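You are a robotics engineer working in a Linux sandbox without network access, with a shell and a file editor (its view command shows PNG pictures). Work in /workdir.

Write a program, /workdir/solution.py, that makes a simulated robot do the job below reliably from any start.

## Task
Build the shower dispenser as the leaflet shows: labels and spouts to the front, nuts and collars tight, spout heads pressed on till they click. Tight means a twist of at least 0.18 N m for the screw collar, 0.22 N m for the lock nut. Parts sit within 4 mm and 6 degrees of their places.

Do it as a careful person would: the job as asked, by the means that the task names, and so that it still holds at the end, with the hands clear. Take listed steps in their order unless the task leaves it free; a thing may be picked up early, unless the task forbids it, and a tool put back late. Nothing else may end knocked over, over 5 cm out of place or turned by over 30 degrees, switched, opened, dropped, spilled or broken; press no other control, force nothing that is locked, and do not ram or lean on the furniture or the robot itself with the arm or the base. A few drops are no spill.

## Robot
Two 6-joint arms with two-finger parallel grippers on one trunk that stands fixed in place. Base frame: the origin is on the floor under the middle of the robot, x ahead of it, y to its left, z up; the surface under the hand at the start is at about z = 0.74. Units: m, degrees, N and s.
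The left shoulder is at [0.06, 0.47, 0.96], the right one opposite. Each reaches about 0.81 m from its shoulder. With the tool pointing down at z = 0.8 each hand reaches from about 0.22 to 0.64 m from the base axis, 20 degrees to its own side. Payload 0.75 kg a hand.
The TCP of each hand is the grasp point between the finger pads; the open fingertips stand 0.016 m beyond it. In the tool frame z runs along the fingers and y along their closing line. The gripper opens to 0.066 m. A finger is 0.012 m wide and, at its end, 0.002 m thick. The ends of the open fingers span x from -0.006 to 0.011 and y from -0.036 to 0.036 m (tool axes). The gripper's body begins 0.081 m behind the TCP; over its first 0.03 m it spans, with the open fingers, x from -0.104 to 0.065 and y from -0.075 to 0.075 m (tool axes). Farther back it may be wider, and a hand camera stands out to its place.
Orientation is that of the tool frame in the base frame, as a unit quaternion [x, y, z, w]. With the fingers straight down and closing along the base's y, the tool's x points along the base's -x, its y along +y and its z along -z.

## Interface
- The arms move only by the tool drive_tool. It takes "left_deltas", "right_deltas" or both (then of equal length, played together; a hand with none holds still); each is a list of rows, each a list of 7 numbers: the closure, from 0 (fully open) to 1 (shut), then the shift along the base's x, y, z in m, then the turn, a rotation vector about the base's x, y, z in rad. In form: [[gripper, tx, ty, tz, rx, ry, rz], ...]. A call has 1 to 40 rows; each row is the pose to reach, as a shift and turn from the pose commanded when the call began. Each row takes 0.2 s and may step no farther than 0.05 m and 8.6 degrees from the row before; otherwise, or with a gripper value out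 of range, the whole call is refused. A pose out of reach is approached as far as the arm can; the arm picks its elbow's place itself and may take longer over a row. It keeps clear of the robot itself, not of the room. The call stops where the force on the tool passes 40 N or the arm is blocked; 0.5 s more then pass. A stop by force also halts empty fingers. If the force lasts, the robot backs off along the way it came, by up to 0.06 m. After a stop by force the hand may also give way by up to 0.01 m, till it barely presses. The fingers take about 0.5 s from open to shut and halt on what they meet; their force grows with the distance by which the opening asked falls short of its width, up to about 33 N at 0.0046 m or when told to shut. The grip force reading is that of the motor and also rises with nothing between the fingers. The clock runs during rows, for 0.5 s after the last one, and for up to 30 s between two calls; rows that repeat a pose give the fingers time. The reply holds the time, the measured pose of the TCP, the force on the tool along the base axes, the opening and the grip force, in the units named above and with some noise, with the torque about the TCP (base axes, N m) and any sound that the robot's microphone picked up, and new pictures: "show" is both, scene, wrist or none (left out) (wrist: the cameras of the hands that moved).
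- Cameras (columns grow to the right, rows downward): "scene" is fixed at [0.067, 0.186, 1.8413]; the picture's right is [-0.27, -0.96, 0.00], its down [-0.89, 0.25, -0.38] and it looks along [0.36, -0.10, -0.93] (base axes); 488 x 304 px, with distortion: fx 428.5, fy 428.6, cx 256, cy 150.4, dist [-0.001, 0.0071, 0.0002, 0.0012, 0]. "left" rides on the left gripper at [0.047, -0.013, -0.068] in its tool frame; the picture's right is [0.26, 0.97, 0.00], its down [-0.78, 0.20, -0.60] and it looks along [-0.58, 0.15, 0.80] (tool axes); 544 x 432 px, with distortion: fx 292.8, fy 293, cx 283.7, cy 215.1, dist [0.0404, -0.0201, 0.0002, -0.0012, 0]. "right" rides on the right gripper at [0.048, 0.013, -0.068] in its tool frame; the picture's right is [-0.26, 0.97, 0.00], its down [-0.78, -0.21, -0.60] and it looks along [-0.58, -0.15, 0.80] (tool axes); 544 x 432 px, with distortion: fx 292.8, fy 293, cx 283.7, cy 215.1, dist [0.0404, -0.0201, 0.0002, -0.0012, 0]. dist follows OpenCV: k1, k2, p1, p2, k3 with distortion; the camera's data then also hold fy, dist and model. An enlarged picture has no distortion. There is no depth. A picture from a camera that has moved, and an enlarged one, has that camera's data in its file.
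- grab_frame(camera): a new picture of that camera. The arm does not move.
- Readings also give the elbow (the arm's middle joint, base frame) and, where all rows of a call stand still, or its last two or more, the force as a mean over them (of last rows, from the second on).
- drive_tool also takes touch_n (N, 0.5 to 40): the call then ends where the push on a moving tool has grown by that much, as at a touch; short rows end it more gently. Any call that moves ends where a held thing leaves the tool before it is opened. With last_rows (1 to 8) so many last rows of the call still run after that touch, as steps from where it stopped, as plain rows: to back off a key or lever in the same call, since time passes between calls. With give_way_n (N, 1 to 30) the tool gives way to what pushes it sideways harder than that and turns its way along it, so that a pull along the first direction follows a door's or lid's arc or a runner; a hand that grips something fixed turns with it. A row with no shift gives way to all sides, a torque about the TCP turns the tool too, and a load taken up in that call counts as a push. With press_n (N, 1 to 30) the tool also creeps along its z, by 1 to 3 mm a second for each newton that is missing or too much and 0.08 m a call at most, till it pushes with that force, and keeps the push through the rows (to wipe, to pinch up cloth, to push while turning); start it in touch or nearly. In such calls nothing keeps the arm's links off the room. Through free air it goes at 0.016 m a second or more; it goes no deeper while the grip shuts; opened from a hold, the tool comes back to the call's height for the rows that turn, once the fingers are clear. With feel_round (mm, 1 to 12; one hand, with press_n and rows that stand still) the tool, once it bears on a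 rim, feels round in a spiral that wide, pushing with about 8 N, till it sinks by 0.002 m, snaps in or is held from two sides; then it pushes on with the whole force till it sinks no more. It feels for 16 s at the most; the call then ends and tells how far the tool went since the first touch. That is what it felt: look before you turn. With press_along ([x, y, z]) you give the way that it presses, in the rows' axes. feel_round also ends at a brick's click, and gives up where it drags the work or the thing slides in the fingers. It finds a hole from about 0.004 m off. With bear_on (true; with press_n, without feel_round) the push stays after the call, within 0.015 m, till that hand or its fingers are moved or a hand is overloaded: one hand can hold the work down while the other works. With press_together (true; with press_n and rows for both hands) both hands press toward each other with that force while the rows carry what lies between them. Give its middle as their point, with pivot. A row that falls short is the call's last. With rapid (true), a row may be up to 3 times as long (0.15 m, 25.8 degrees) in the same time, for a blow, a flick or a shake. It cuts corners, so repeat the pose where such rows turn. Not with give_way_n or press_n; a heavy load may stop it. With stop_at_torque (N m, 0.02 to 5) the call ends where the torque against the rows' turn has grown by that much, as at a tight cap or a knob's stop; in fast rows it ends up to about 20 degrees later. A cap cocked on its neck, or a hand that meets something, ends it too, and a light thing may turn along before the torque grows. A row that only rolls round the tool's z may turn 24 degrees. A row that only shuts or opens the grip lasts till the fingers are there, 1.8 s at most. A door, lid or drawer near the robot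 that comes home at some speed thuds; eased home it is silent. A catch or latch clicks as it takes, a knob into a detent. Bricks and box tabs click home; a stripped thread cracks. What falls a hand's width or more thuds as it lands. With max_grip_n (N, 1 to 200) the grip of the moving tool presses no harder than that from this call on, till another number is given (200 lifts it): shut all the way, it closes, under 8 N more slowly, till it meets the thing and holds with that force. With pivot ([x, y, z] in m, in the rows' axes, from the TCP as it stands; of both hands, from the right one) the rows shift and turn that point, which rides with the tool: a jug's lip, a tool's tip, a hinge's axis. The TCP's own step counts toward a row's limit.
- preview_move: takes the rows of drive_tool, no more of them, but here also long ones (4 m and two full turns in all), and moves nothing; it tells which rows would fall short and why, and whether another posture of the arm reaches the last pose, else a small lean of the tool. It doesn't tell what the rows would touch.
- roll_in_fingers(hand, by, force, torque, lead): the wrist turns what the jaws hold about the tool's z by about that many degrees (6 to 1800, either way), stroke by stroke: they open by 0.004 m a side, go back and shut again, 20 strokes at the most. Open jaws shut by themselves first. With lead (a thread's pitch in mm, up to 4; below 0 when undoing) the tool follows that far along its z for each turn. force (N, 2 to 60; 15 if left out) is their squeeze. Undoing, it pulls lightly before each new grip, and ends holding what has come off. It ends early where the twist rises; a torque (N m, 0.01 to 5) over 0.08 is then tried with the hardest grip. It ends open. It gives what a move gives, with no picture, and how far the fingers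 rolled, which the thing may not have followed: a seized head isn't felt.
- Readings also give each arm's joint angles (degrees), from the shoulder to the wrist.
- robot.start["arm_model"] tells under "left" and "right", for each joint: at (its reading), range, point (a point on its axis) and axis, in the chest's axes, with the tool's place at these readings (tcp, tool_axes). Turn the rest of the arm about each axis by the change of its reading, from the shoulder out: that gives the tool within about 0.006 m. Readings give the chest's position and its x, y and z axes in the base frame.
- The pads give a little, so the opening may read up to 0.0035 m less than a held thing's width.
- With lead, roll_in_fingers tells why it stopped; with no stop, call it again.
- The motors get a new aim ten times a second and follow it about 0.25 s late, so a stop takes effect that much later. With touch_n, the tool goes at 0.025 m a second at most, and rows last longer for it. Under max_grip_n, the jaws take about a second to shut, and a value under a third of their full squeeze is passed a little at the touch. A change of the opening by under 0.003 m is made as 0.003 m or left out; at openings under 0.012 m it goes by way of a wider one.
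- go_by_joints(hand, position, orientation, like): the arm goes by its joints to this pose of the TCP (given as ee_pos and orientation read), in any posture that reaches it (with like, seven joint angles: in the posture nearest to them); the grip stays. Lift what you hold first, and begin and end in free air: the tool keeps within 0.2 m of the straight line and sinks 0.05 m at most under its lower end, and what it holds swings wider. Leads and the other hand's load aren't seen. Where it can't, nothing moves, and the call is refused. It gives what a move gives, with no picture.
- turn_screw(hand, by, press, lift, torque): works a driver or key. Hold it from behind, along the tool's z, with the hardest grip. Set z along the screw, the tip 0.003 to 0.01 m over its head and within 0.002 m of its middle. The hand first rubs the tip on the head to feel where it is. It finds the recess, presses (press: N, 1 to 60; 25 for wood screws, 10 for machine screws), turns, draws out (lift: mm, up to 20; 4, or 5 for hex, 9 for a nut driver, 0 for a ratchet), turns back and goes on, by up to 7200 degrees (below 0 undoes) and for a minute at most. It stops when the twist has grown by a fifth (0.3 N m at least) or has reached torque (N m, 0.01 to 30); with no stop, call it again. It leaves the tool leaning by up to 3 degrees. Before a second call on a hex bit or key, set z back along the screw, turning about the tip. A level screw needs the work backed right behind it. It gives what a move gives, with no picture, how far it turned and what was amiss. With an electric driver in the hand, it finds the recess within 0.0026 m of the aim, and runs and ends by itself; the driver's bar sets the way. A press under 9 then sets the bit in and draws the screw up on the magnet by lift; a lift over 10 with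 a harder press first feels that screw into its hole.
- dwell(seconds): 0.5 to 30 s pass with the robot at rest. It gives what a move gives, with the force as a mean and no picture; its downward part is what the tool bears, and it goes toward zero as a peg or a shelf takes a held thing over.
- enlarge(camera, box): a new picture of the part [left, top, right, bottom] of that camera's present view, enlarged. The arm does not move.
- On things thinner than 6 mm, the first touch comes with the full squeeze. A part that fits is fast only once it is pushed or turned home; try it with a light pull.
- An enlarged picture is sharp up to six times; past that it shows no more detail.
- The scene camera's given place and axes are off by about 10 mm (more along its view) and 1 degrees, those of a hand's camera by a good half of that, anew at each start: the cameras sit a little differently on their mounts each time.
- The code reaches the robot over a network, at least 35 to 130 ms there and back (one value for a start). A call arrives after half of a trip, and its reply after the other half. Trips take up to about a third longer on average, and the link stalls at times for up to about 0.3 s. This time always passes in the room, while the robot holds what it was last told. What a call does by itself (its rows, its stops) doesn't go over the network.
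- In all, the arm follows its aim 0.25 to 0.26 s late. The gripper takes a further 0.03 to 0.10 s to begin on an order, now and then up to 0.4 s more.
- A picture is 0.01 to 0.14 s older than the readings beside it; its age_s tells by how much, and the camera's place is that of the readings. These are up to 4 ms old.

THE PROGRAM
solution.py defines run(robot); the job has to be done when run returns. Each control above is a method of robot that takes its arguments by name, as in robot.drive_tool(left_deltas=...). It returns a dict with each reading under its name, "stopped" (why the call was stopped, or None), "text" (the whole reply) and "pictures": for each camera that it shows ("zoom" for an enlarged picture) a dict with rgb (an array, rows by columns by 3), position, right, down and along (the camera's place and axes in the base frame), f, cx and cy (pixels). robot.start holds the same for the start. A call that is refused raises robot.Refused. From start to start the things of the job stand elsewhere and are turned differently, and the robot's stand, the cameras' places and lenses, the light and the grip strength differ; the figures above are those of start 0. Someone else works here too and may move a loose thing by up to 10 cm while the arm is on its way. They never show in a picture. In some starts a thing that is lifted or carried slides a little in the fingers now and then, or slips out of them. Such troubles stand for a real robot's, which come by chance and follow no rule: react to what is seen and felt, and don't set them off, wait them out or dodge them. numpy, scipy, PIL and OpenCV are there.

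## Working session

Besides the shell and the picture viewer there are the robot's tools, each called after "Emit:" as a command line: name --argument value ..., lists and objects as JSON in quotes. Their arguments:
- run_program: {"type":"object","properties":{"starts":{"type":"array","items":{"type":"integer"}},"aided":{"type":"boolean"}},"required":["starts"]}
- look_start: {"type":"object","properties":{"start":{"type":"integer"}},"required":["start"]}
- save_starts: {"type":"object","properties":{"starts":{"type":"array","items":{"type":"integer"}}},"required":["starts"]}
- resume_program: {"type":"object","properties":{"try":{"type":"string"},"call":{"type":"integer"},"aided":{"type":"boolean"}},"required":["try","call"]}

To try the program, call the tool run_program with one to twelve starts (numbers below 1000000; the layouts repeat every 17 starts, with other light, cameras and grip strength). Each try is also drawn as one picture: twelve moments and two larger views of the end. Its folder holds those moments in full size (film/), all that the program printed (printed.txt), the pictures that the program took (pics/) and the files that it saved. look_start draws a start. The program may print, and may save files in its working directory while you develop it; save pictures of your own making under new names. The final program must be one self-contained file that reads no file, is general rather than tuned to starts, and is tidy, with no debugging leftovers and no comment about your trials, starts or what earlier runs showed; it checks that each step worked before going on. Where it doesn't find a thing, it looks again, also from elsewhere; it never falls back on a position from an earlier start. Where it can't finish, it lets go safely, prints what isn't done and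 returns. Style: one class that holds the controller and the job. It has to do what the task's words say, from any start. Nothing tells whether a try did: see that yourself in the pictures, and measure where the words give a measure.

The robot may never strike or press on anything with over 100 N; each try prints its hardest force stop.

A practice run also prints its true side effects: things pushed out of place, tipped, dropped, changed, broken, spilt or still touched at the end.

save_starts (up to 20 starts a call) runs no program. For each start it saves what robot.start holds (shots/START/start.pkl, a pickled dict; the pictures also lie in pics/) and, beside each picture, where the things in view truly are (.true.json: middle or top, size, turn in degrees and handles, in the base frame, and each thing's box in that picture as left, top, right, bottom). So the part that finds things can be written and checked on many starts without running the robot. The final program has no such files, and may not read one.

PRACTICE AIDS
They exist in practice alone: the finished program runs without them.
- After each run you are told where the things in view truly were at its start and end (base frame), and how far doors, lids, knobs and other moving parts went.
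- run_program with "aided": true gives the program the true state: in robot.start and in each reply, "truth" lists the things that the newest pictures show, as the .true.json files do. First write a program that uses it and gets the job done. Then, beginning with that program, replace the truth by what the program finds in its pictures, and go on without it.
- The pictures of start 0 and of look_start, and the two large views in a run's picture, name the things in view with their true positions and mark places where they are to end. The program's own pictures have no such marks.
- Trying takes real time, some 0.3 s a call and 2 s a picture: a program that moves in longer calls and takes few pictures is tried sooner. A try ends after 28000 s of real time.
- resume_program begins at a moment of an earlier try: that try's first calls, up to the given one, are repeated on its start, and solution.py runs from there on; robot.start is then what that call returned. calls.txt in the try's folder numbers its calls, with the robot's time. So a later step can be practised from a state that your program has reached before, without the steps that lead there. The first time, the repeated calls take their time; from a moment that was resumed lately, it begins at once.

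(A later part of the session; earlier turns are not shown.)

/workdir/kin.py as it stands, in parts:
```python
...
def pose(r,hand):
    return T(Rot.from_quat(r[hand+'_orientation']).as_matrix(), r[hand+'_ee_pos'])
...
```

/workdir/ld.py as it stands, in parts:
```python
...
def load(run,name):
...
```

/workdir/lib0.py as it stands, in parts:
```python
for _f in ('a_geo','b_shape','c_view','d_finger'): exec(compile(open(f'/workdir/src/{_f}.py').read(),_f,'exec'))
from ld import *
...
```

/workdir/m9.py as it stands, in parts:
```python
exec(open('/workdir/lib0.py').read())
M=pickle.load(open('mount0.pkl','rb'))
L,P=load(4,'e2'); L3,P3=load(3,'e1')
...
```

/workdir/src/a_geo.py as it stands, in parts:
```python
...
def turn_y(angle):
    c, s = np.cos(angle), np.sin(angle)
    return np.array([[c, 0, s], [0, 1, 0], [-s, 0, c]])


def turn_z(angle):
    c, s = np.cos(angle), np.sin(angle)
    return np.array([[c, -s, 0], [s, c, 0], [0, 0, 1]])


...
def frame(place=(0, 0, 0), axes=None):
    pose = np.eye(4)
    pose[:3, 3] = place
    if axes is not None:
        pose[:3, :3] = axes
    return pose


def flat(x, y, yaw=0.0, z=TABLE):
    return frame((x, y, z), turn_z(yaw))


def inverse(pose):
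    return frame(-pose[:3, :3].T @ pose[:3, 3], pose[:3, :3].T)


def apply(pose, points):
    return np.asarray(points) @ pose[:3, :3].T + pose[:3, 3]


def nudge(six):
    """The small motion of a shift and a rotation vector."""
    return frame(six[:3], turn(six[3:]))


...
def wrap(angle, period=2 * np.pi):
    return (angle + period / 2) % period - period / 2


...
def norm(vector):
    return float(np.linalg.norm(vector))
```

```bash
cd /workdir; cat > src/e_arm.py <<'EOF'
# ---------------------------------------------------------------- the arms

class Arm:
    """One arm's kinematics, and how its true tool pose departs from what its motors read."""

    UPPER, FORE, OFFSET, TOOL = 0.3, 0.3, 0.06, 0.1997
    LOW = np.array([-173, -102, 14, -173, -103, -173]) * DEG
    HIGH = np.array([173, 68, 176, 173, 124, 173]) * DEG

    def __init__(self, hand, shoulder):
        self.hand, self.shoulder = hand, np.array(shoulder, float)
        self.sign = -1 if hand == "left" else 1
        self.errors = np.zeros(12)
        self.mount = np.eye(4)

    def chain(self, joints):
        """The elbow, the wrist, the tool's pose and the six joint axes."""
        s = self.sign
        upper = turn_z(s * joints[0]) @ turn_y(joints[1])
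        fore = upper @ turn_y(joints[2])
        rolled = fore @ turn_z(s * joints[3])
        tool = rolled @ turn_y(joints[4]) @ turn_z(s * joints[5])
        elbow = self.shoulder + upper @ (self.OFFSET, 0, self.UPPER)
        wrist = elbow + self.FORE * fore[:, 2]
        axes = np.array([s * UP, upper[:, 1], upper[:, 1], s * fore[:, 2], rolled[:, 1], s * tool[:, 2]])
        return elbow, wrist, frame(wrist + self.TOOL * tool[:, 2], tool), axes

    def forward(self, joints):
        return self.chain(joints)[2]

    def backward(self, pose, like=None):
        """The joint angles for a pose, elbow up; None where the wrist cannot get there."""
        s = self.sign
        wrist = pose[:3, 3] - self.TOOL * pose[:3, 2] - self.shoulder
        upper, lean = np.hypot(self.UPPER, self.OFFSET), np.arctan2(self.OFFSET, self.UPPER)
        cosine = (wrist @ wrist - upper ** 2 - self.FORE ** 2) / (2 * upper * self.FORE)
        if abs(cosine) > 1:
            return None
        bend, azimuth = np.arccos(cosine), np.arctan2(wrist[1], wrist[0])
        lift = (np.arctan2(np.hypot(*wrist[:2]), wrist[2])
                - np.arctan2(self.FORE * np.sin(bend), upper + self.FORE * np.cos(bend)))
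        rest = (turn_z(azimuth) @ turn_y(lift + bend)).T @ pose[:3, :3]
        joints = np.array([s * azimuth, lift - lean, bend + lean, s * np.arctan2(rest[1, 2], rest[0, 2]),
                           np.arccos(np.clip(rest[2, 2], -1, 1)), s * np.arctan2(rest[2, 1], -rest[2, 0])])
        if like is not None:
            flipped = np.r_[joints[:3], joints[3] + np.pi, -joints[4], joints[5] + np.pi]
            options = [like + wrap(option - like) for option in (joints, flipped)]
            joints = min(options, key=lambda option: norm(option - like))
        return joints

    def weight_torques(self, joints):
        """Roughly what the arm's own weight asks of each joint, in N m."""
        elbow, wrist, tool, axes = self.chain(joints)
        masses = ((0.8, (self.shoulder + elbow) / 2, 2), (0.8, (elbow + wrist) / 2, 3),
                  (0.9, apply(tool, (-0.012, 0, -0.115)), 6))
        pivots = np.array([self.shoulder, self.shoulder, elbow, wrist, wrist, wrist])
        torques = np.zeros(6)
        for mass, place, carried in masses:
            torques[:carried] += (np.cross(place - pivots, -9.81 * mass * UP) * axes).sum(1)[:carried]
        return torques
EOF
sed -i "s/'d_finger')/'d_finger','e_arm')/" lib0.py
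cat > m10.py <<'EOF'
exec(open('/workdir/lib0.py').read())
M=pickle.load(open('mount0.pkl','rb')); g,Bt,D=pickle.load(open('m9.pkl','rb'))
A={h:Arm(h,(.06,.47 if h=='left' else -.47,.96)) for h in HANDS}
def model(x,h,q):
    e=x[4:].reshape(2,-1)[HANDS.index(h)]; t=A[h].weight_torques(q)
    return inverse(flat(*x[:3],x[3]))@A[h].forward(q+e[:6]+e[6:12]*t)@M[h]@nudge(np.r_[0,0,0,e[12:15]])
W=np.array([1,1,1,.2,.2,.2])/.0007
sig=np.tile(np.r_[[3*DEG]*6,np.array([.01,.3,.5,1,1,2])*DEG,[.3*DEG]*3],2)
def res(x): return np.concatenate([gap(model(x,h,q),c)*W for h,q,t,c in D]+[x[4:]/sig,(x[:4]-[.437,.0283,-.5*DEG,.7423])/[.001,.001,.5*DEG,.0005]])
s=least_squares(res,np.r_[.437,.028,0,.74,np.zeros(30)],loss='soft_l1',x_scale=.01)
print(s.x[:4]); print(np.round(s.x[4:].reshape(2,-1)/DEG,2))
for h,q,t,c in D: print(h,np.round(gap(model(s.x,h,q),c)*np.r_[[1e3]*3,[1/DEG]*3],2),np.round(A[h].weight_torques(q),2))
EOF
python3 m10.py
```

```text
[ 0.43444311  0.02942443 -0.0086803   0.74241859]
[[ 1.3   0.97  0.52 -3.42  0.04  2.42 -0.   -0.1  -0.11 -0.48  0.58  0.26 -0.41 -0.05  0.03]
 [-1.28  0.21 -0.45  2.27  2.41  0.18  0.   -0.01  0.07 -0.39  0.74  0.01 -0.28  0.05  0.17]]
left [ 0.1   1.17 -0.22  0.39 -0.11  0.09] [ 0.    8.76  3.81 -0.02 -0.02 -0.  ]
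left [ 0.12  0.13  0.24  0.1  -0.17  0.06] [ 0.    8.07  3.84 -0.05  0.25 -0.01]
left [ 1.03  0.48  0.49  0.14 -0.04  0.06] [ 0.    7.66  3.56  0.22  0.06 -0.  ]
left [-0.18  0.84 -0.3   0.15 -0.04  0.01] [ 0.    7.62  3.8  -0.1   0.11 -0.01]
left [-0.79  0.21 -0.38  0.12  0.11  0.1 ] [ 0.    8.05  3.74 -0.12 -0.08 -0.  ]
left [ 1.05 -0.32  0.08  0.02  0.02  0.09] [ 0.    7.39  3.66  0.09  0.03 -0.  ]
left [-1.46 -2.73  1.82 -0.62  0.24 -0.17] [ 0.    7.68  3.62 -0.16 -0.15  0.  ]
left [ 0.19 -0.44  0.48 -0.2  -0.23 -0.03] [ 0.    6.86  3.63 -0.01 -0.05  0.  ]
left [-0.28  1.46 -0.62 -0.09  0.02 -0.06] [ 0.    6.82  3.65 -0.09  0.06  0.  ]
left [-0.18  0.31  0.08 -0.29  0.03 -0.07] [ 0.    6.28  3.48  0.08  0.21 -0.  ]
left [-0.12 -0.28  0.57 -0.23  0.14 -0.1 ] [0.   5.86 3.44 0.18 0.09 0.  ]
right [-2.26  1.13  0.64  0.06  0.09 -0.18] [ 0.    8.07  3.73 -0.12 -0.09 -0.  ]
right [-0.1   0.7  -0.53 -0.02 -0.03 -0.05] [ 0.    7.41  3.66  0.09  0.03 -0.  ]
right [-2.97 -2.88  6.14 -0.71  0.51  0.13] [ 0.    7.59  3.61 -0.16 -0.15  0.  ]
right [ 0.66  0.24  0.68  0.25 -0.02  0.01] [ 0.    6.93  3.64 -0.01 -0.05  0.  ]
right [ 1.01  0.93  1.22 -0.04 -0.02  0.03] [ 0.    6.8   3.65 -0.09  0.06  0.  ]
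right [ 1.05  0.91 -0.39  0.05 -0.14  0.02] [ 0.    6.27  3.49  0.08  0.21 -0.  ]
right [-0.46  0.32  1.39 -0.12 -0.06  0.09] [0.   5.85 3.46 0.18 0.09 0.  ]
```

```bash
cd /workdir; ls; ls src; cat src/a_geo.py src/b_shape.py
```

```text
__pycache__
dev.py
dump.py
dump2.py
kin.py
ld.py
lib0.py
m1.py
m10.py
m2.py
m3.py
m4.py
m5.py
m6.py
m7.py
m8.pkl
m8.py
m9.pkl
m9.py
mont.py
mount0.pkl
pics
runs
shots
solution.py
src
start0
v
a_geo.py
b_shape.py
c_view.py
d_finger.py
e_arm.py
"""Build the shower dispenser of the leaflet with two soft arms and their hand cameras."""

import itertools

import cv2
import numpy as np
from scipy.optimize import least_squares
from scipy.spatial.transform import Rotation

MM = 1e-3
DEG = np.pi / 180
UP = np.array([0.0, 0.0, 1.0])
TABLE = 0.74
HANDS = ("left", "right")


# ---------------------------------------------------------------- rigid motions

def turn(vector):
    return cv2.Rodrigues(np.asarray(vector, float))[0]


def turn_y(angle):
    c, s = np.cos(angle), np.sin(angle)
    return np.array([[c, 0, s], [0, 1, 0], [-s, 0, c]])


def turn_z(angle):
    c, s = np.cos(angle), np.sin(angle)
    return np.array([[c, -s, 0], [s, c, 0], [0, 0, 1]])


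def rotvec(matrix):
    return Rotation.from_matrix(matrix[:3, :3]).as_rotvec()


def frame(place=(0, 0, 0), axes=None):
    pose = np.eye(4)
    pose[:3, 3] = place
    if axes is not None:
        pose[:3, :3] = axes
    return pose


def flat(x, y, yaw=0.0, z=TABLE):
    return frame((x, y, z), turn_z(yaw))


def inverse(pose):
    return frame(-pose[:3, :3].T @ pose[:3, 3], pose[:3, :3].T)


def apply(pose, points):
    return np.asarray(points) @ pose[:3, :3].T + pose[:3, 3]


def nudge(six):
    """The small motion of a shift and a rotation vector."""
    return frame(six[:3], turn(six[3:]))


def gap(first, second):
    """The motion from one pose to another, in the first one's axes."""
    step = inverse(first) @ second
    return np.r_[step[:3, 3], rotvec(step)]


def shifted(pose, shift):
    return frame(pose[:3, 3] + shift, pose[:3, :3])


def yaw_of(pose):
    return np.arctan2(pose[1, 0], pose[0, 0])


def tilt_of(pose):
    return np.arccos(np.clip(pose[2, 2], -1, 1))


def wrap(angle, period=2 * np.pi):
    return (angle + period / 2) % period - period / 2


def unit(vectors):
    return vectors / (np.linalg.norm(vectors, axis=-1, keepdims=True) + 1e-12)


def norm(vector):
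    return float(np.linalg.norm(vector))
# ---------------------------------------------------------------- shapes

class Shape:
    """The edges that a body shows and the solids that hide edges; built in millimetres."""

    def __init__(self, spacing):
        self.spacing = spacing
        self.points, self.ways = np.zeros((0, 3)), np.zeros((0, 3))
        self.flanks, self.boxes, self.rods = [], [], []

    def add(self, points, ways):
        self.points = np.r_[self.points, points * MM]
        self.ways = np.r_[self.ways, unit(ways) * self.spacing * MM]

    def steps(self, length):
        count = max(1, round(length / self.spacing))
        return (np.arange(count)[:, None] + 0.5) / count

    def line(self, start, end):
        start, run = np.array(start, float), np.subtract(end, start)
        steps = self.steps(norm(run))
        self.add(start + steps * run, np.ones_like(steps) * run)

    def rect(self, x0, x1, y0, y1, z, corner=0.0):
        for x in (x0, x1):
            self.line((x, y0 + corner, z), (x, y1 - corner, z))
        for y in (y0, y1):
            self.line((x0 + corner, y, z), (x1 - corner, y, z))

    def ring(self, radius, z, x=0.0, y=0.0):
        count = max(8, round(2 * np.pi * radius / self.spacing))
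        angle = np.arange(count) * 2 * np.pi / count
        c, s = np.cos(angle), np.sin(angle)
        self.add(np.c_[x + radius * c, y + radius * s, z + 0 * c], np.c_[-s, c, 0 * c])

    def flank(self, radius, z0, z1, x=0.0, y=0.0):
        """The two outlines of an upright cylinder; where they lie depends on the eye."""
        heights = z0 + self.steps(z1 - z0)[:, 0] * (z1 - z0)
        self.flanks.append((np.array([x, y]) * MM, radius * MM, heights * MM))

    def box(self, x0, x1, y0, y1, z0, z1):
        self.boxes.append(np.array([[x0, y0, z0], [x1, y1, z1]]) * MM)

    def rod(self, radius, z0, z1, x=0.0, y=0.0):
        self.rods.append(np.array([x, y, radius, z0, z1]) * MM)

    def drum(self, radius, z0, z1, x=0.0, y=0.0, foot=True):
        self.ring(radius, z1, x, y)
        if foot:
            self.ring(radius, z0, x, y)
        self.flank(radius, z0, z1, x, y)
        self.rod(radius, z0, z1, x, y)

    def edges(self, eye):
        points, ways = [self.points], [self.ways]
        for middle, radius, heights in self.flanks:
            out = eye[:2] - middle
            spread = np.arccos(min(1.0, radius / max(norm(out), 1e-6)))
            for angle in np.arctan2(out[1], out[0]) + np.array([-spread, spread]):
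                spot = middle + radius * np.array([np.cos(angle), np.sin(angle)])
                points.append(np.c_[np.tile(spot, (len(heights), 1)), heights])
                ways.append(np.tile(UP * self.spacing * MM, (len(heights), 1)))
        return np.concatenate(points), np.concatenate(ways)

    def hides(self, points, eye, grow=-0.3 * MM):
        """Which points the solids hide from the eye."""
        rays = eye - points
        rays[np.abs(rays) < 1e-9] = 1e-9
        hidden = np.zeros(len(points), bool)
        for low, high in self.boxes:
            a, b = (low - grow - points) / rays, (high + grow - points) / rays
            enter, leave = np.minimum(a, b).max(1), np.maximum(a, b).min(1)
            hidden |= (enter < leave) & (leave > 0) & (enter < 1)
        square = (rays[:, :2] ** 2).sum(1)
        for x, y, radius, z0, z1 in self.rods:
            off = points[:, :2] - (x, y)
            nearest = -(off * rays[:, :2]).sum(1) / square
            half = nearest ** 2 - ((off ** 2).sum(1) - (radius + grow) ** 2) / square
            root = np.sqrt(np.maximum(half, 0))
            a, b = (z0 - grow - points[:, 2]) / rays[:, 2], (z1 + grow - points[:, 2]) / rays[:, 2]
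            enter = np.maximum(nearest - root, np.minimum(a, b))
            leave = np.minimum(nearest + root, np.maximum(a, b))
            hidden |= (half > 0) & (enter < leave) & (leave > 0) & (enter < 1)
        return hidden
```

```bash
cd /workdir; cat src/c_view.py src/d_finger.py src/e_arm.py
```

```text
# ---------------------------------------------------------------- pictures and edge fitting

class View:
    """One picture of a hand camera, with the readings taken beside it."""

    def __init__(self, picture, hand, joints, opening):
        self.hand, self.joints, self.opening = hand, joints, opening
        self.rgb = picture["rgb"].astype(np.float32)
        self.focal = np.array([picture["f"], picture.get("fy", picture["f"])])
        self.middle = np.array([picture["cx"], picture["cy"]])
        self.lens = np.array(picture.get("dist", np.zeros(5)), float)
        self.size = np.array(self.rgb.shape[1::-1])
        self.free = np.ones(self.rgb.shape[:2], np.uint8)
        self.camera = None
        self.blurred = {}

    def project(self, points):
        """Pixels of points given in the camera's frame."""
        xy = np.clip(points[..., :2] / np.maximum(points[..., 2:], 1e-4), -1.6, 1.6)
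        k1, k2, p1, p2 = self.lens[:4]
        x, y = xy[..., 0], xy[..., 1]
        r2 = np.minimum(x * x + y * y, 1.8)
        scale = 1 + k1 * r2 + k2 * r2 * r2
        bent = np.stack([x * scale + 2 * p1 * x * y + p2 * (r2 + 2 * x * x),
                         y * scale + 2 * p2 * x * y + p1 * (r2 + 2 * y * y)], -1)
        return bent * self.focal + self.middle

    def pixels(self, points):
        return self.project(apply(inverse(self.camera), points))

    def rays(self, pixels):
        """Directions in the base frame along which the pixels look."""
        pixels = np.asarray(pixels, float)
        rays = np.concatenate([(pixels - self.middle) / self.focal, np.ones_like(pixels[..., :1])], -1)
        for _ in range(3):
            rays[..., :2] += (pixels - self.project(rays)) / self.focal
        return rays @ self.camera[:3, :3].T

    def on_level(self, pixels, height):
        rays, eye = self.rays(pixels), self.camera[:3, 3]
        return eye + rays * ((height - eye[2]) / np.minimum(rays[..., 2:], -1e-3))

    def shows(self, pixels, margin=3):
        inside = ((pixels >= margin) & (pixels < self.size - 1 - margin)).all(-1)
        at = np.clip(pixels, 0, self.size - 1).astype(int)
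        return inside & (self.free[at[..., 1], at[..., 0]] > 0)

    def colours(self, pixels, blur=0.7):
        if blur not in self.blurred:
            self.blurred[blur] = cv2.GaussianBlur(self.rgb, (0, 0), blur)
        rows = pixels.reshape(-1, pixels.shape[-2], 2).astype(np.float32)
        found = cv2.remap(self.blurred[blur], rows, None, cv2.INTER_LINEAR, borderMode=cv2.BORDER_REPLICATE)
        return found.reshape(*pixels.shape[:-1], 3)

    def edge_peaks(self, pixels, ways, normals, reach):
        """Where edges cross each normal within reach: offsets in pixels and strengths from 0 to 1."""
        step = 1.0 if reach > 10 else 0.5
        across = np.arange(-reach - 3, reach + 3.1, step)
        length = np.clip(np.linalg.norm(ways, axis=1), 2, 14)[:, None, None, None]
        along = np.linspace(-0.5, 0.5, 7)[None, :, None, None] * length * unit(ways)[:, None, None]
        centres = pixels[:, None] + across[None, :, None] * normals[:, None]
        band = self.colours(centres[:, None] + along).mean(1)
        span = round(1 / step)
        slope = np.zeros_like(band)
        slope[:, span:-span] = band[:, 2 * span:] - band[:, :-2 * span]
        grey = slope.mean(2)
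        size = np.sqrt(grey ** 2 + 0.7 * (slope - grey[..., None]).var(2))
        level = cv2.blur(band.mean(2), (8 * span + 1, 1))
        contrast = size / (1.5 + 0.035 * level)
        left, here, right = size[:, :-2], size[:, 1:-1], size[:, 2:]
        peak = (here >= left) & (here > right) & self.shows(centres[:, 1:-1], 1)
        strength = np.where(peak, contrast[:, 1:-1] ** 2 / (1 + contrast[:, 1:-1] ** 2), 0)
        strength *= 0.7 + 0.3 * np.tanh(contrast[:, 1:-1] / 5)
        offset = across[1:-1] + step * np.clip(0.5 * (left - right) / (left - 2 * here + right - 1e-6), -0.5, 0.5)
        best = np.argsort(-strength, 1)[:, :3 + reach // 5]
        return np.take_along_axis(offset, best, 1), np.take_along_axis(strength, best, 1)


class Fit:
    """What an edge fit found: the values, their information matrix and the share of edges seen."""

    def __init__(self, values, information=None, share=0.0, count=0):
        self.values, self.information, self.share, self.count = values, information, share, count


def gather_edges(sights, values, covariance, least_reach):
    """Edge peaks beside every visible model edge, and how the edges move with the values.

    A sight is a view with a function that takes the values and gives the visible edge points and
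    their directions in the model's frame, and one that gives the model's pose in the camera.
    """
    slopes, offsets, strengths = [], [], []
    tiny = 1e-5
    for view, edges, place in sights:
        points, ways = edges(values)
        pose = place(values)
        local = apply(pose, points)
        pixels = view.project(local)
        keep = view.shows(pixels) & (local[:, 2] > 0.015)
        if keep.sum() < 3:
            continue
        points, ways, pixels = points[keep], ways[keep], pixels[keep]
        runs = view.project(apply(pose, points + ways / 2)) - view.project(apply(pose, points - ways / 2))
        normals = unit(runs[:, ::-1] * (1, -1))
        slope = np.stack([((view.project(apply(place(values + tiny * way), points)) - pixels) * normals).sum(1)
                          for way in np.eye(len(values))], 1) / tiny
        spread = np.sqrt(np.einsum("ij,jk,ik->i", slope, covariance, slope))
        reach = int(np.clip(2.8 * np.percentile(spread, 90), least_reach, 70))
        offset, strength = view.edge_peaks(pixels, runs, normals, reach)
        pad = ((0, 0), (0, 17 - offset.shape[1]))
        slopes.append(slope)
        offsets.append(np.pad(offset, pad))
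        strengths.append(np.pad(strength, pad))
    if not slopes:
        return None
    offsets, strengths = np.concatenate(offsets), np.concatenate(strengths)
    used = max(1, int((strengths > 0).any(0).sum()))
    return np.concatenate(slopes), offsets[:, :used].astype(np.float32), strengths[:, :used].astype(np.float32)


def settle(slopes, offsets, strengths, steps, pull, prior, width):
    """Move each guess to the edge peaks within about width pixels; gives the guesses and their scores."""
    for _ in range(3):
        miss = offsets[None] - (steps @ slopes.T).astype(np.float32)[..., None]
        vote = strengths[None] / (1 + (miss / width) ** 2) ** 2
        best = vote.argmax(2)[..., None]
        vote, miss = np.take_along_axis(vote, best, 2)[..., 0], np.take_along_axis(miss, best, 2)[..., 0]
        weight = vote / (2 * width ** 2)
        information = (slopes.T[None] * weight[:, None]) @ slopes
        push = (weight * miss) @ slopes - (steps - pull) @ prior
        steps = steps + np.linalg.solve(information + prior, push[..., None])[..., 0]
    scores = vote.sum(1) - 0.5 * np.einsum("ij,jk,ik->i", steps - pull, prior, steps - pull)
    return steps, scores, information, vote


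def fit_edges(sights, covariance, guesses=60):
    """The values, zero beforehand with this covariance, that lay the model's edges on the pictures'."""
    covariance = np.asarray(covariance, float)
    if covariance.ndim == 1:
        covariance = np.diag(covariance ** 2)
    prior, size = np.linalg.inv(covariance), len(covariance)
    values = np.zeros(size)
    found = gather_edges(sights, values, covariance, 5)
    if found is None:
        return Fit(values, prior * 0)
    few = [part[::max(1, len(part) // 250)] for part in found]
    spread = np.sqrt(np.einsum("ij,jk,ik->i", few[0], covariance, few[0])).mean()
    steps = np.random.default_rng(0).multivariate_normal(values, 1.3 * covariance, guesses)
    steps[0] = 0
    width = np.clip(spread / 3, 1.5, 6)
    for share in (1, 0.6, 0.35):
        steps, scores, _, _ = settle(*few, steps, values, prior, max(1.5, share * width))
        steps = steps[np.argsort(-scores)[:max(1, len(steps) // 3)]]
    values = steps[0]
    for width in (2.0, 1.0):
        found = gather_edges(sights, values, covariance * 0, 6)
        if found is None:
            return Fit(values, prior * 0)
        step, _, information, vote = settle(*found, np.zeros((1, size)), -values, prior, width)
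        values = values + step[0]
    return Fit(values, information[0], float(vote.mean()), vote.shape[1])
# ---------------------------------------------------------------- the fingers, as a hand camera sees them

FINGER_EDGES = (((8.0, 0.0, 16.0), (0.5, 0.0, 16.0)),
                ((-1.4, 0.2, 13.4), (-19.1, 5.1, -35.6)),
                ((9.8, 3.3, 13.4), (17.7, 20.1, -25.6)))
FINGER_BLADE = ((9.5, 0, 16), (9.5, 2.3, 16), (-0.5, 0, 16), (-0.5, 2, 16), (20.5, 5.5, -39), (20.5, 25.8, -39),
                (-20.4, 5.5, -39), (-20.4, 22, -39))
FINGER_ROOT = ((20, 5.4, -37), (20, 26, -37), (26, 6, -42), (26, 27, -42), (30.5, 7, -50), (30.5, 27, -50),
               (31, 8, -64), (31, 27, -64), (-20.4, 5.5, -39), (-29, 8, -64), (-29, 27, -64))


def both_fingers(points, opening):
    points = np.array(points, float) * MM + (0, opening / 2, 0)
    return points, points * (1, -1, 1)


def finger_edges(opening):
    shape = Shape(1.6)
    for edge in FINGER_EDGES:
        for ends in both_fingers(edge, opening):
            shape.line(*(ends / MM))
    return shape.points, shape.ways


def mask_fingers(view, mount):
    view.free[:] = 1
    for part in (FINGER_BLADE, FINGER_ROOT):
        for points in both_fingers(part, view.opening):
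            local = apply(inverse(mount), points)
            pixels = local[:, :2] / np.maximum(local[:, 2:], 2 * MM) * view.focal + view.middle
            cv2.fillConvexPoly(view.free, cv2.convexHull(pixels.astype(np.int32)), 0)
    margin = 2 * int(2 + view.focal[0] / 200) + 1
    view.free = cv2.erode(view.free, np.ones((margin, margin), np.uint8))


def find_mount(views, given):
    """The camera's true pose on its gripper, from the fingers' outlines."""
    shifts = np.array(list(itertools.product(np.arange(-18, 18.1, 1.5), repeat=3))) * MM
    shifts = shifts[np.linalg.norm(shifts, axis=1) < 22 * MM]
    scores = np.zeros(len(shifts))
    for view in views:
        points, ways = (part[::4] for part in finger_edges(view.opening))
        local = apply(inverse(given), points)[None] - shifts[:, None]
        pixels = view.project(local)
        normals = unit((view.project(local + ways @ given[:3, :3]) - pixels)[..., ::-1] * (1, -1))
        one, other = (view.colours(pixels + side * normals, 2.0).mean(-1) for side in (-5, 5))
        scores += (np.minimum(abs(one - other) / (one + other + 10), 0.35) * view.shows(pixels)).mean(1)
    rough = given @ frame(shifts[scores.argmax()])
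    fit = fit_edges([(view, lambda values, view=view: finger_edges(view.opening),
                      lambda values: inverse(rough @ nudge(values))) for view in views],
                    [2.5 * MM] * 3 + [0.35 * DEG] * 3)
    return rough @ nudge(fit.values), fit.share
# ---------------------------------------------------------------- the arms

class Arm:
    """One arm's kinematics, and how its true tool pose departs from what its motors read."""

    UPPER, FORE, OFFSET, TOOL = 0.3, 0.3, 0.06, 0.1997
    LOW = np.array([-173, -102, 14, -173, -103, -173]) * DEG
    HIGH = np.array([173, 68, 176, 173, 124, 173]) * DEG

    def __init__(self, hand, shoulder):
        self.hand, self.shoulder = hand, np.array(shoulder, float)
        self.sign = -1 if hand == "left" else 1
        self.errors = np.zeros(12)
        self.mount = np.eye(4)

    def chain(self, joints):
        """The elbow, the wrist, the tool's pose and the six joint axes."""
        s = self.sign
        upper = turn_z(s * joints[0]) @ turn_y(joints[1])
        fore = upper @ turn_y(joints[2])
        rolled = fore @ turn_z(s * joints[3])
        tool = rolled @ turn_y(joints[4]) @ turn_z(s * joints[5])
        elbow = self.shoulder + upper @ (self.OFFSET, 0, self.UPPER)
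        wrist = elbow + self.FORE * fore[:, 2]
        axes = np.array([s * UP, upper[:, 1], upper[:, 1], s * fore[:, 2], rolled[:, 1], s * tool[:, 2]])
        return elbow, wrist, frame(wrist + self.TOOL * tool[:, 2], tool), axes

    def forward(self, joints):
        return self.chain(joints)[2]

    def backward(self, pose, like=None):
        """The joint angles for a pose, elbow up; None where the wrist cannot get there."""
        s = self.sign
        wrist = pose[:3, 3] - self.TOOL * pose[:3, 2] - self.shoulder
        upper, lean = np.hypot(self.UPPER, self.OFFSET), np.arctan2(self.OFFSET, self.UPPER)
        cosine = (wrist @ wrist - upper ** 2 - self.FORE ** 2) / (2 * upper * self.FORE)
        if abs(cosine) > 1:
            return None
        bend, azimuth = np.arccos(cosine), np.arctan2(wrist[1], wrist[0])
        lift = (np.arctan2(np.hypot(*wrist[:2]), wrist[2])
                - np.arctan2(self.FORE * np.sin(bend), upper + self.FORE * np.cos(bend)))
        rest = (turn_z(azimuth) @ turn_y(lift + bend)).T @ pose[:3, :3]
        joints = np.array([s * azimuth, lift - lean, bend + lean, s * np.arctan2(rest[1, 2], rest[0, 2]),
                           np.arccos(np.clip(rest[2, 2], -1, 1)), s * np.arctan2(rest[2, 1], -rest[2, 0])])
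        if like is not None:
            flipped = np.r_[joints[:3], joints[3] + np.pi, -joints[4], joints[5] + np.pi]
            options = [like + wrap(option - like) for option in (joints, flipped)]
            joints = min(options, key=lambda option: norm(option - like))
        return joints

    def weight_torques(self, joints):
        """Roughly what the arm's own weight asks of each joint, in N m."""
        elbow, wrist, tool, axes = self.chain(joints)
        masses = ((0.8, (self.shoulder + elbow) / 2, 2), (0.8, (elbow + wrist) / 2, 3),
                  (0.9, apply(tool, (-0.012, 0, -0.115)), 6))
        pivots = np.array([self.shoulder, self.shoulder, elbow, wrist, wrist, wrist])
        torques = np.zeros(6)
        for mass, place, carried in masses:
            torques[:carried] += (np.cross(place - pivots, -9.81 * mass * UP) * axes).sum(1)[:carried]
        return torques
```

```bash
cd /workdir; cat lib0.py ld.py kin.py dev.py; cat solution.py
```

```text
for _f in ('a_geo','b_shape','c_view','d_finger','e_arm'): exec(compile(open(f'/workdir/src/{_f}.py').read(),_f,'exec'))
from ld import *
import kin
def mkview(P,i):
    t,h,p,r=P[i]
    v=View(p,h,kin.q6(r[h+'_joint angles']),r[h+'_gripper_width'])
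    v.camera=frame(p['position'],np.c_[p['right'],p['down'],p['along']])
    v.tool=kin.pose(r,h)
    return v
def draw(v,pts,scale=1.5,g=0.6,col=(255,0,0),im=None):
    if im is None: im=cv2.resize(gam(v.rgb,g),None,fx=scale,fy=scale,interpolation=cv2.INTER_CUBIC)
    for u in pts:
        if abs(u).max()<5000: cv2.circle(im,tuple(np.round(((u+.5)*scale-.5)*16).astype(int)),14,col,-1,cv2.LINE_AA,4)
    return im
def freefit(views,build,place,g0,gsig,n_pose,psig,iters=6,verbose=True,reach0=6,groups=None,occ=None):
    """joint fit of geometry g (build(g)->Shape, same sample count) and per-group pose values; place(v,pose values)->model in camera"""
    groups=groups or list(range(len(views))); ng=max(groups)+1
    g=np.array(g0,float); ps=np.zeros((ng,n_pose)) if not isinstance(psig,tuple) else psig[1].copy()
    psig=psig[0] if isinstance(psig,tuple) else psig
    k=len(g)
    for it in range(iters):
        wid=max(0.8,3*0.7**it)
        H=np.zeros((k+ng*n_pose,)*2); b=np.zeros(len(H)); S=build(g); Sd=[build(g+1e-3*e) for e in np.eye(k)]; sh=[]
        for v,gi in zip(views,groups):
            M=place(v,ps[gi]); eye=inverse(M)[:3,3]
            pts,ways=S.edges(eye); px=v.project(apply(M,pts))
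            keep=v.shows(px)&~S.hides(pts,eye)
            if occ: keep&=~occ(v,apply(M,pts))
            if keep.sum()<3: sh.append(0); continue
            runs=(v.project(apply(M,pts+ways/2))-v.project(apply(M,pts-ways/2)))[keep]; n=unit(runs[:,::-1]*(1,-1)); px=px[keep]
            J=np.zeros((len(px),len(H)))
            for j in range(k):
                q=Sd[j].edges(eye)[0]
                if len(q)==len(pts): J[:,j]=((v.project(apply(M,q[keep]))-px)*n).sum(1)/1e-3
            for j in range(n_pose):
                J[:,k+gi*n_pose+j]=((v.project(apply(place(v,ps[gi]+1e-5*np.eye(n_pose)[j]),pts[keep]))-px)*n).sum(1)/1e-5
            off,st=v.edge_peaks(px,runs,n,reach0)
            vote=st/(1+(off/wid)**2)**2; bi=vote.argmax(1); vote=vote[np.arange(len(bi)),bi]; off=off[np.arange(len(bi)),bi]
            H+=(J.T*vote)@J; b+=(vote*off)@J; sh.append(vote.mean())
        pr=1/np.r_[gsig,np.tile(psig,ng)]**2
        d=np.linalg.solve(H+np.diag(pr),b-pr*np.r_[g-g0,ps.ravel()])
        g+=d[:k]; ps+=d[k:].reshape(ng,n_pose)
    if verbose: print('share',np.round(sh,2))
    return g,ps,np.sqrt(np.diag(np.linalg.inv(H+np.diag(pr))))[:k]
np.set_printoptions(linewidth=200,suppress=True)
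def mounts(start):
    L=pickle.load(open(f'/workdir/runs/005_start{start}/e3.pkl','rb')); out={}
    for h in HANDS:
        vs=[mkview([(t,h,r['pictures'][h],r)],0) for t,r in L[1:] if h in (r.get('pictures') or {})]
        out[h],sh=find_mount(vs[:3],inverse(vs[0].tool)@vs[0].camera)
    return out
def vis(S,Mx):
    eye=inverse(Mx)[:3,3]; p,w=S.edges(eye); k=~S.hides(p,eye); return p[k],w[k]
def Sh(sp):
    S=Shape(sp); S.steps=lambda l:(np.arange(max(2,round(round(l,-1)/sp)))[:,None]+.5)/max(2,round(round(l,-1)/sp)); return S
import pickle,glob,numpy as np,cv2
from PIL import Image, ImageDraw
def load(run,name):
    L=pickle.load(open(glob.glob(f'/workdir/runs/{run:03d}_*/{name}.pkl')[0],'rb'))
    P=[]
    for tag,r in L:
        if tag=='start':
            for c in ('left','right'): P.append((tag,c,r['pictures'][c],r))
        else:
            for c,p in (r.get('pictures') or {}).items():
                P.append((tag,tag.split(':')[1] if c=='zoom' else c,p,r))
    return L,P
def gam(im,g=0.6):
    return (255*(im/255.)**g).astype(np.uint8)
def sheet(ims,out,cols=3,scale=1.0,labels=None):
    ims=[Image.fromarray(i) for i in ims]
    ims=[i.resize((int(i.width*scale),int(i.height*scale)),Image.BICUBIC) for i in ims]
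    w=max(i.width for i in ims);h=max(i.height for i in ims)
    M=Image.new('RGB',(w*cols,h*((len(ims)+cols-1)//cols)))
    for k,i in enumerate(ims):
        M.paste(i,((k%cols)*w,(k//cols)*h))
        if labels is not None: ImageDraw.Draw(M).text(((k%cols)*w+3,(k//cols)*h+3),str(labels[k]),fill=(255,255,0))
    M.save(out)
def undist(p):
    if 'dist' not in p: return p['rgb']
    K=np.array([[p['f'],0,p['cx']],[0,p['fy'],p['cy']],[0,0,1]])
    m=cv2.initUndistortRectifyMap(K,np.array(p['dist'],float),None,K,p['rgb'].shape[1::-1],cv2.CV_32FC1)
    return cv2.remap(p['rgb'],*m,cv2.INTER_CUBIC,borderMode=cv2.BORDER_REPLICATE)
import numpy as np
from scipy.spatial.transform import Rotation as Rot
def rx(a):
    c,s=np.cos(a),np.sin(a); return np.array([[1,0,0],[0,c,-s],[0,s,c]])
def ry(a):
    c,s=np.cos(a),np.sin(a); return np.array([[c,0,s],[0,1,0],[-s,0,c]])
def rz(a):
    c,s=np.cos(a),np.sin(a); return np.array([[c,-s,0],[s,c,0],[0,0,1]])
def T(R=np.eye(3),p=(0,0,0)):
    M=np.eye(4); M[:3,:3]=R; M[:3,3]=p; return M
SG={'left':-1,'right':1}
def q6(q): 
    q=np.radians(q); return np.r_[q[:2],q[3:]]
def fk(hand,q):
    s=SG[hand]
    R=rz(s*q[0])@ry(q[1]); p=np.array([0.06,-s*0.47,0.96])+R@[0.06,0,0.3]
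    R=R@ry(q[2]); p=p+R@[0,0,0.3]
    R=R@rz(s*q[3])@ry(q[4])@rz(s*q[5]); p=p+R@[0,0,0.1997]
    return T(R,p)
def pose(r,hand):
    return T(Rot.from_quat(r[hand+'_orientation']).as_matrix(), r[hand+'_ee_pos'])
if __name__=='__main__':
    import pickle
    for s in range(17):
        st=pickle.load(open(f'shots/{s}/start.pkl','rb'))
        for h in SG:
            A=fk(h,q6(st['arm_model'][h]['at'])); B=pose(st,h)
            pic=st['pictures'][h]
            C=T(np.c_[pic['right'],pic['down'],pic['along']],pic['position'])
            X=np.linalg.inv(A)@C
            print(s,h,np.round((A[:3,3]-B[:3,3])*1e3,1),np.round(np.degrees(Rot.from_matrix(A[:3,:3].T@B[:3,:3]).as_rotvec()),2),st['arm_model'][h]['point'][1],np.round(X[:3,3],4),np.round(X[:3,2],4), pic['cx'],pic['cy'],pic['dist'][:2])
import numpy as np, pickle, os
from scipy.spatial.transform import Rotation as Rot
from kin import *
DOWN=np.diag([-1.,1,-1])
def ik(hand,M):
    s=SG[hand]
    w=M[:3,3]-0.1997*M[:3,2]-np.array([0.06,-s*0.47,0.96])
    az=np.arctan2(w[1],w[0]); r=np.hypot(w[0],w[1]); d=np.linalg.norm(w)
    L1=np.hypot(.06,.3);L2=.3
    c=(d*d-L1*L1-L2*L2)/(2*L1*L2)
    if abs(c)>1: return None
    e=np.arccos(c); off=np.arctan2(.06,.3)
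    a=np.arctan2(r,w[2])-np.arctan2(L2*np.sin(e),L1+L2*np.cos(e))
    q2=a-off;q3=e+off
    W=(rz(az)@ry(q2+q3)).T@M[:3,:3]
    q5=np.arccos(np.clip(W[2,2],-1,1)); q4=np.arctan2(W[1,2],W[0,2]); q6_=np.arctan2(W[2,1],-W[2,0])
    return np.array([s*az,q2,q3,s*q4,q5,s*q6_])
def orient(yaw=0,lean=0,toward=0):
    """tool down, turned by yaw, then leaned so that its tip points toward azimuth"""
    t=np.radians(toward)
    return Rot.from_rotvec(np.radians(lean)*np.array([np.sin(t),-np.cos(t),0])).as_matrix()@rz(np.radians(yaw))@DOWN
class Dev:
    def __init__(s,robot,name):
        s.robot=robot; s.r=robot.start; s.log=[('start',robot.start)]; s.g={'left':0.,'right':0.}; s.name=name
    def rec(s,tag,r):
        s.log.append((tag,r))
        if 'left_ee_pos' in r or 'right_ee_pos' in r: s.r={**s.r,**r}
        return r
    def save(s):
        pickle.dump(s.log,open(s.name+'.pkl','wb'))
    def move(s,hand,p,R,tag='move',step=0.04,hold=1,**kw):
        M=pose(s.r,hand)
        dp=np.array(p)-M[:3,3]; dr=Rot.from_matrix(R@M[:3,:3].T).as_rotvec()
        n=int(max(1,np.ceil(np.linalg.norm(dp)/step),np.ceil(np.linalg.norm(dr)/0.13)))
        rows=[[s.g[hand],*(dp*k/n),*(dr*k/n)] for k in range(1,n+1)]
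        rows+=[rows[-1]]*hold
        rows=[[float(x) for x in r] for r in rows]
        r=s.rec(tag,s.robot.drive_tool(**{hand+'_deltas':rows},**kw))
        M=pose(s.r,hand)
        print(tag,hand,'err mm',np.round((M[:3,3]-p)*1e3,1),'deg',np.round(np.degrees(Rot.from_matrix(M[:3,:3]@R.T).as_rotvec()),1),'F',s.r[hand+'_ft_force'],s.r[hand+'_joint angles'],r['stopped'])
        return r
    def pic(s,cam,tag='pic'):
        r=s.robot.grab_frame(camera=cam); s.log.append((tag,{**s.r,**r})); return r
    def zoom(s,cam,box,tag='zoom'):
        r=s.robot.enlarge(camera=cam,box=box); s.log.append((tag+':'+cam,{**s.r,**r})); return r
    def campose(s,hand):
        st=s.log[0][1]; p=st['pictures'][hand]
        X=np.linalg.inv(pose(st,hand))@T(np.c_[p['right'],p['down'],p['along']],p['position'])
        return pose(s.r,hand)@X
    def zoom_at(s,hand,P,k,tag='zoom'):
        c=np.linalg.inv(s.campose(hand))@np.r_[P,1]
        u=283.7+292.8*c[0]/c[2]; v=215.1+293*c[1]/c[2]
        w,h=544/k/2,432/k/2
        u=np.clip(u,w,544-w); v=np.clip(v,h,432-h)
        return s.zoom(hand,[int(u-w),int(v-h),int(u+w),int(v+h)],tag)
    def tiles(s,hand,tag='tile'):
        for b in ([0,0,272,216],[272,0,544,216],[0,216,272,432],[272,216,544,432]): s.zoom(hand,b,tag)
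    def grip(s,hand,g,**kw):
        s.g[hand]=g
        return s.rec('grip',s.robot.drive_tool(**{hand+'_deltas':[[g,0,0,0,0,0,0]]*3},**kw))
import sys
def quiet(): sys.stdout=open('log.txt','w',buffering=1)
import sys, os
sys.path.insert(0,'/workdir')
from dev import *
def run(robot):
    quiet()
    d=Dev(robot,'e3')
    cmd={h:pose(robot.start,h) for h in SG}
    def go(h,Ms,hold=1,g=0,**kw):
        rows=[[g,*(M[:3,3]-cmd[h][:3,3]),*Rot.from_matrix(M[:3,:3]@cmd[h][:3,:3].T).as_rotvec()] for M in Ms]
        rows+=[rows[-1]]*hold
        r=robot.drive_tool(**{h+'_deltas':[[float(x) for x in q] for q in rows]},**kw)
        cmd[h]=Ms[-1]; r['cmd']=Ms[-1]; r['hand']=h
        return d.rec('go',r)
    def line(h,M,**kw):
        A=cmd[h]; dp=M[:3,3]-A[:3,3]; dr=Rot.from_matrix(M[:3,:3]@A[:3,:3].T).as_rotvec()
        n=int(max(1,np.ceil(np.linalg.norm(dp)/.04),np.ceil(np.linalg.norm(dr)/0.13)))
        return go(h,[T(Rot.from_rotvec(dr*k/n).as_matrix()@A[:3,:3],A[:3,3]+dp*k/n) for k in range(1,n+1)],**kw)
    for h in SG:
        s=-SG[h]
        M=T(orient(s*70,-20,s*70),[0.40,s*0.58,0.98])
        line(h,M,show='wrist')
        for g in (0.25,0.45,0.6,0): go(h,[M],hold=2,g=g,show='wrist')
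    rng=np.random.default_rng(1)
    for h in SG:
        s=-SG[h]
        M=T(orient(-s*40,25,-s*45),[0.42,s*0.1,0.97])
        line(h,M)
        q=ik(h,M)
        for k in list(range(1,9))+list(range(7,-9,-1))+list(range(-7,1)):
            go(h,[fk(h,q+np.radians(0.25)*k*np.array([1,-1,1,1,-1,1]))],hold=0)
        d.rec('dwell',robot.dwell(seconds=2))
        for k in range(4):
            q2=q+rng.normal(0,0.03,6)
            line(h,fk(h,q2))
            go(h,[fk(h,q2+np.radians(a)*np.array([1,-1,1,1,-1,1])) for a in (1.5,-1.3,1.1,-.9,.7,-.5,.3,0)],hold=0)
        line(h,T(orient(0),[0.3,s*0.4,1.0]))
    d.save()
```

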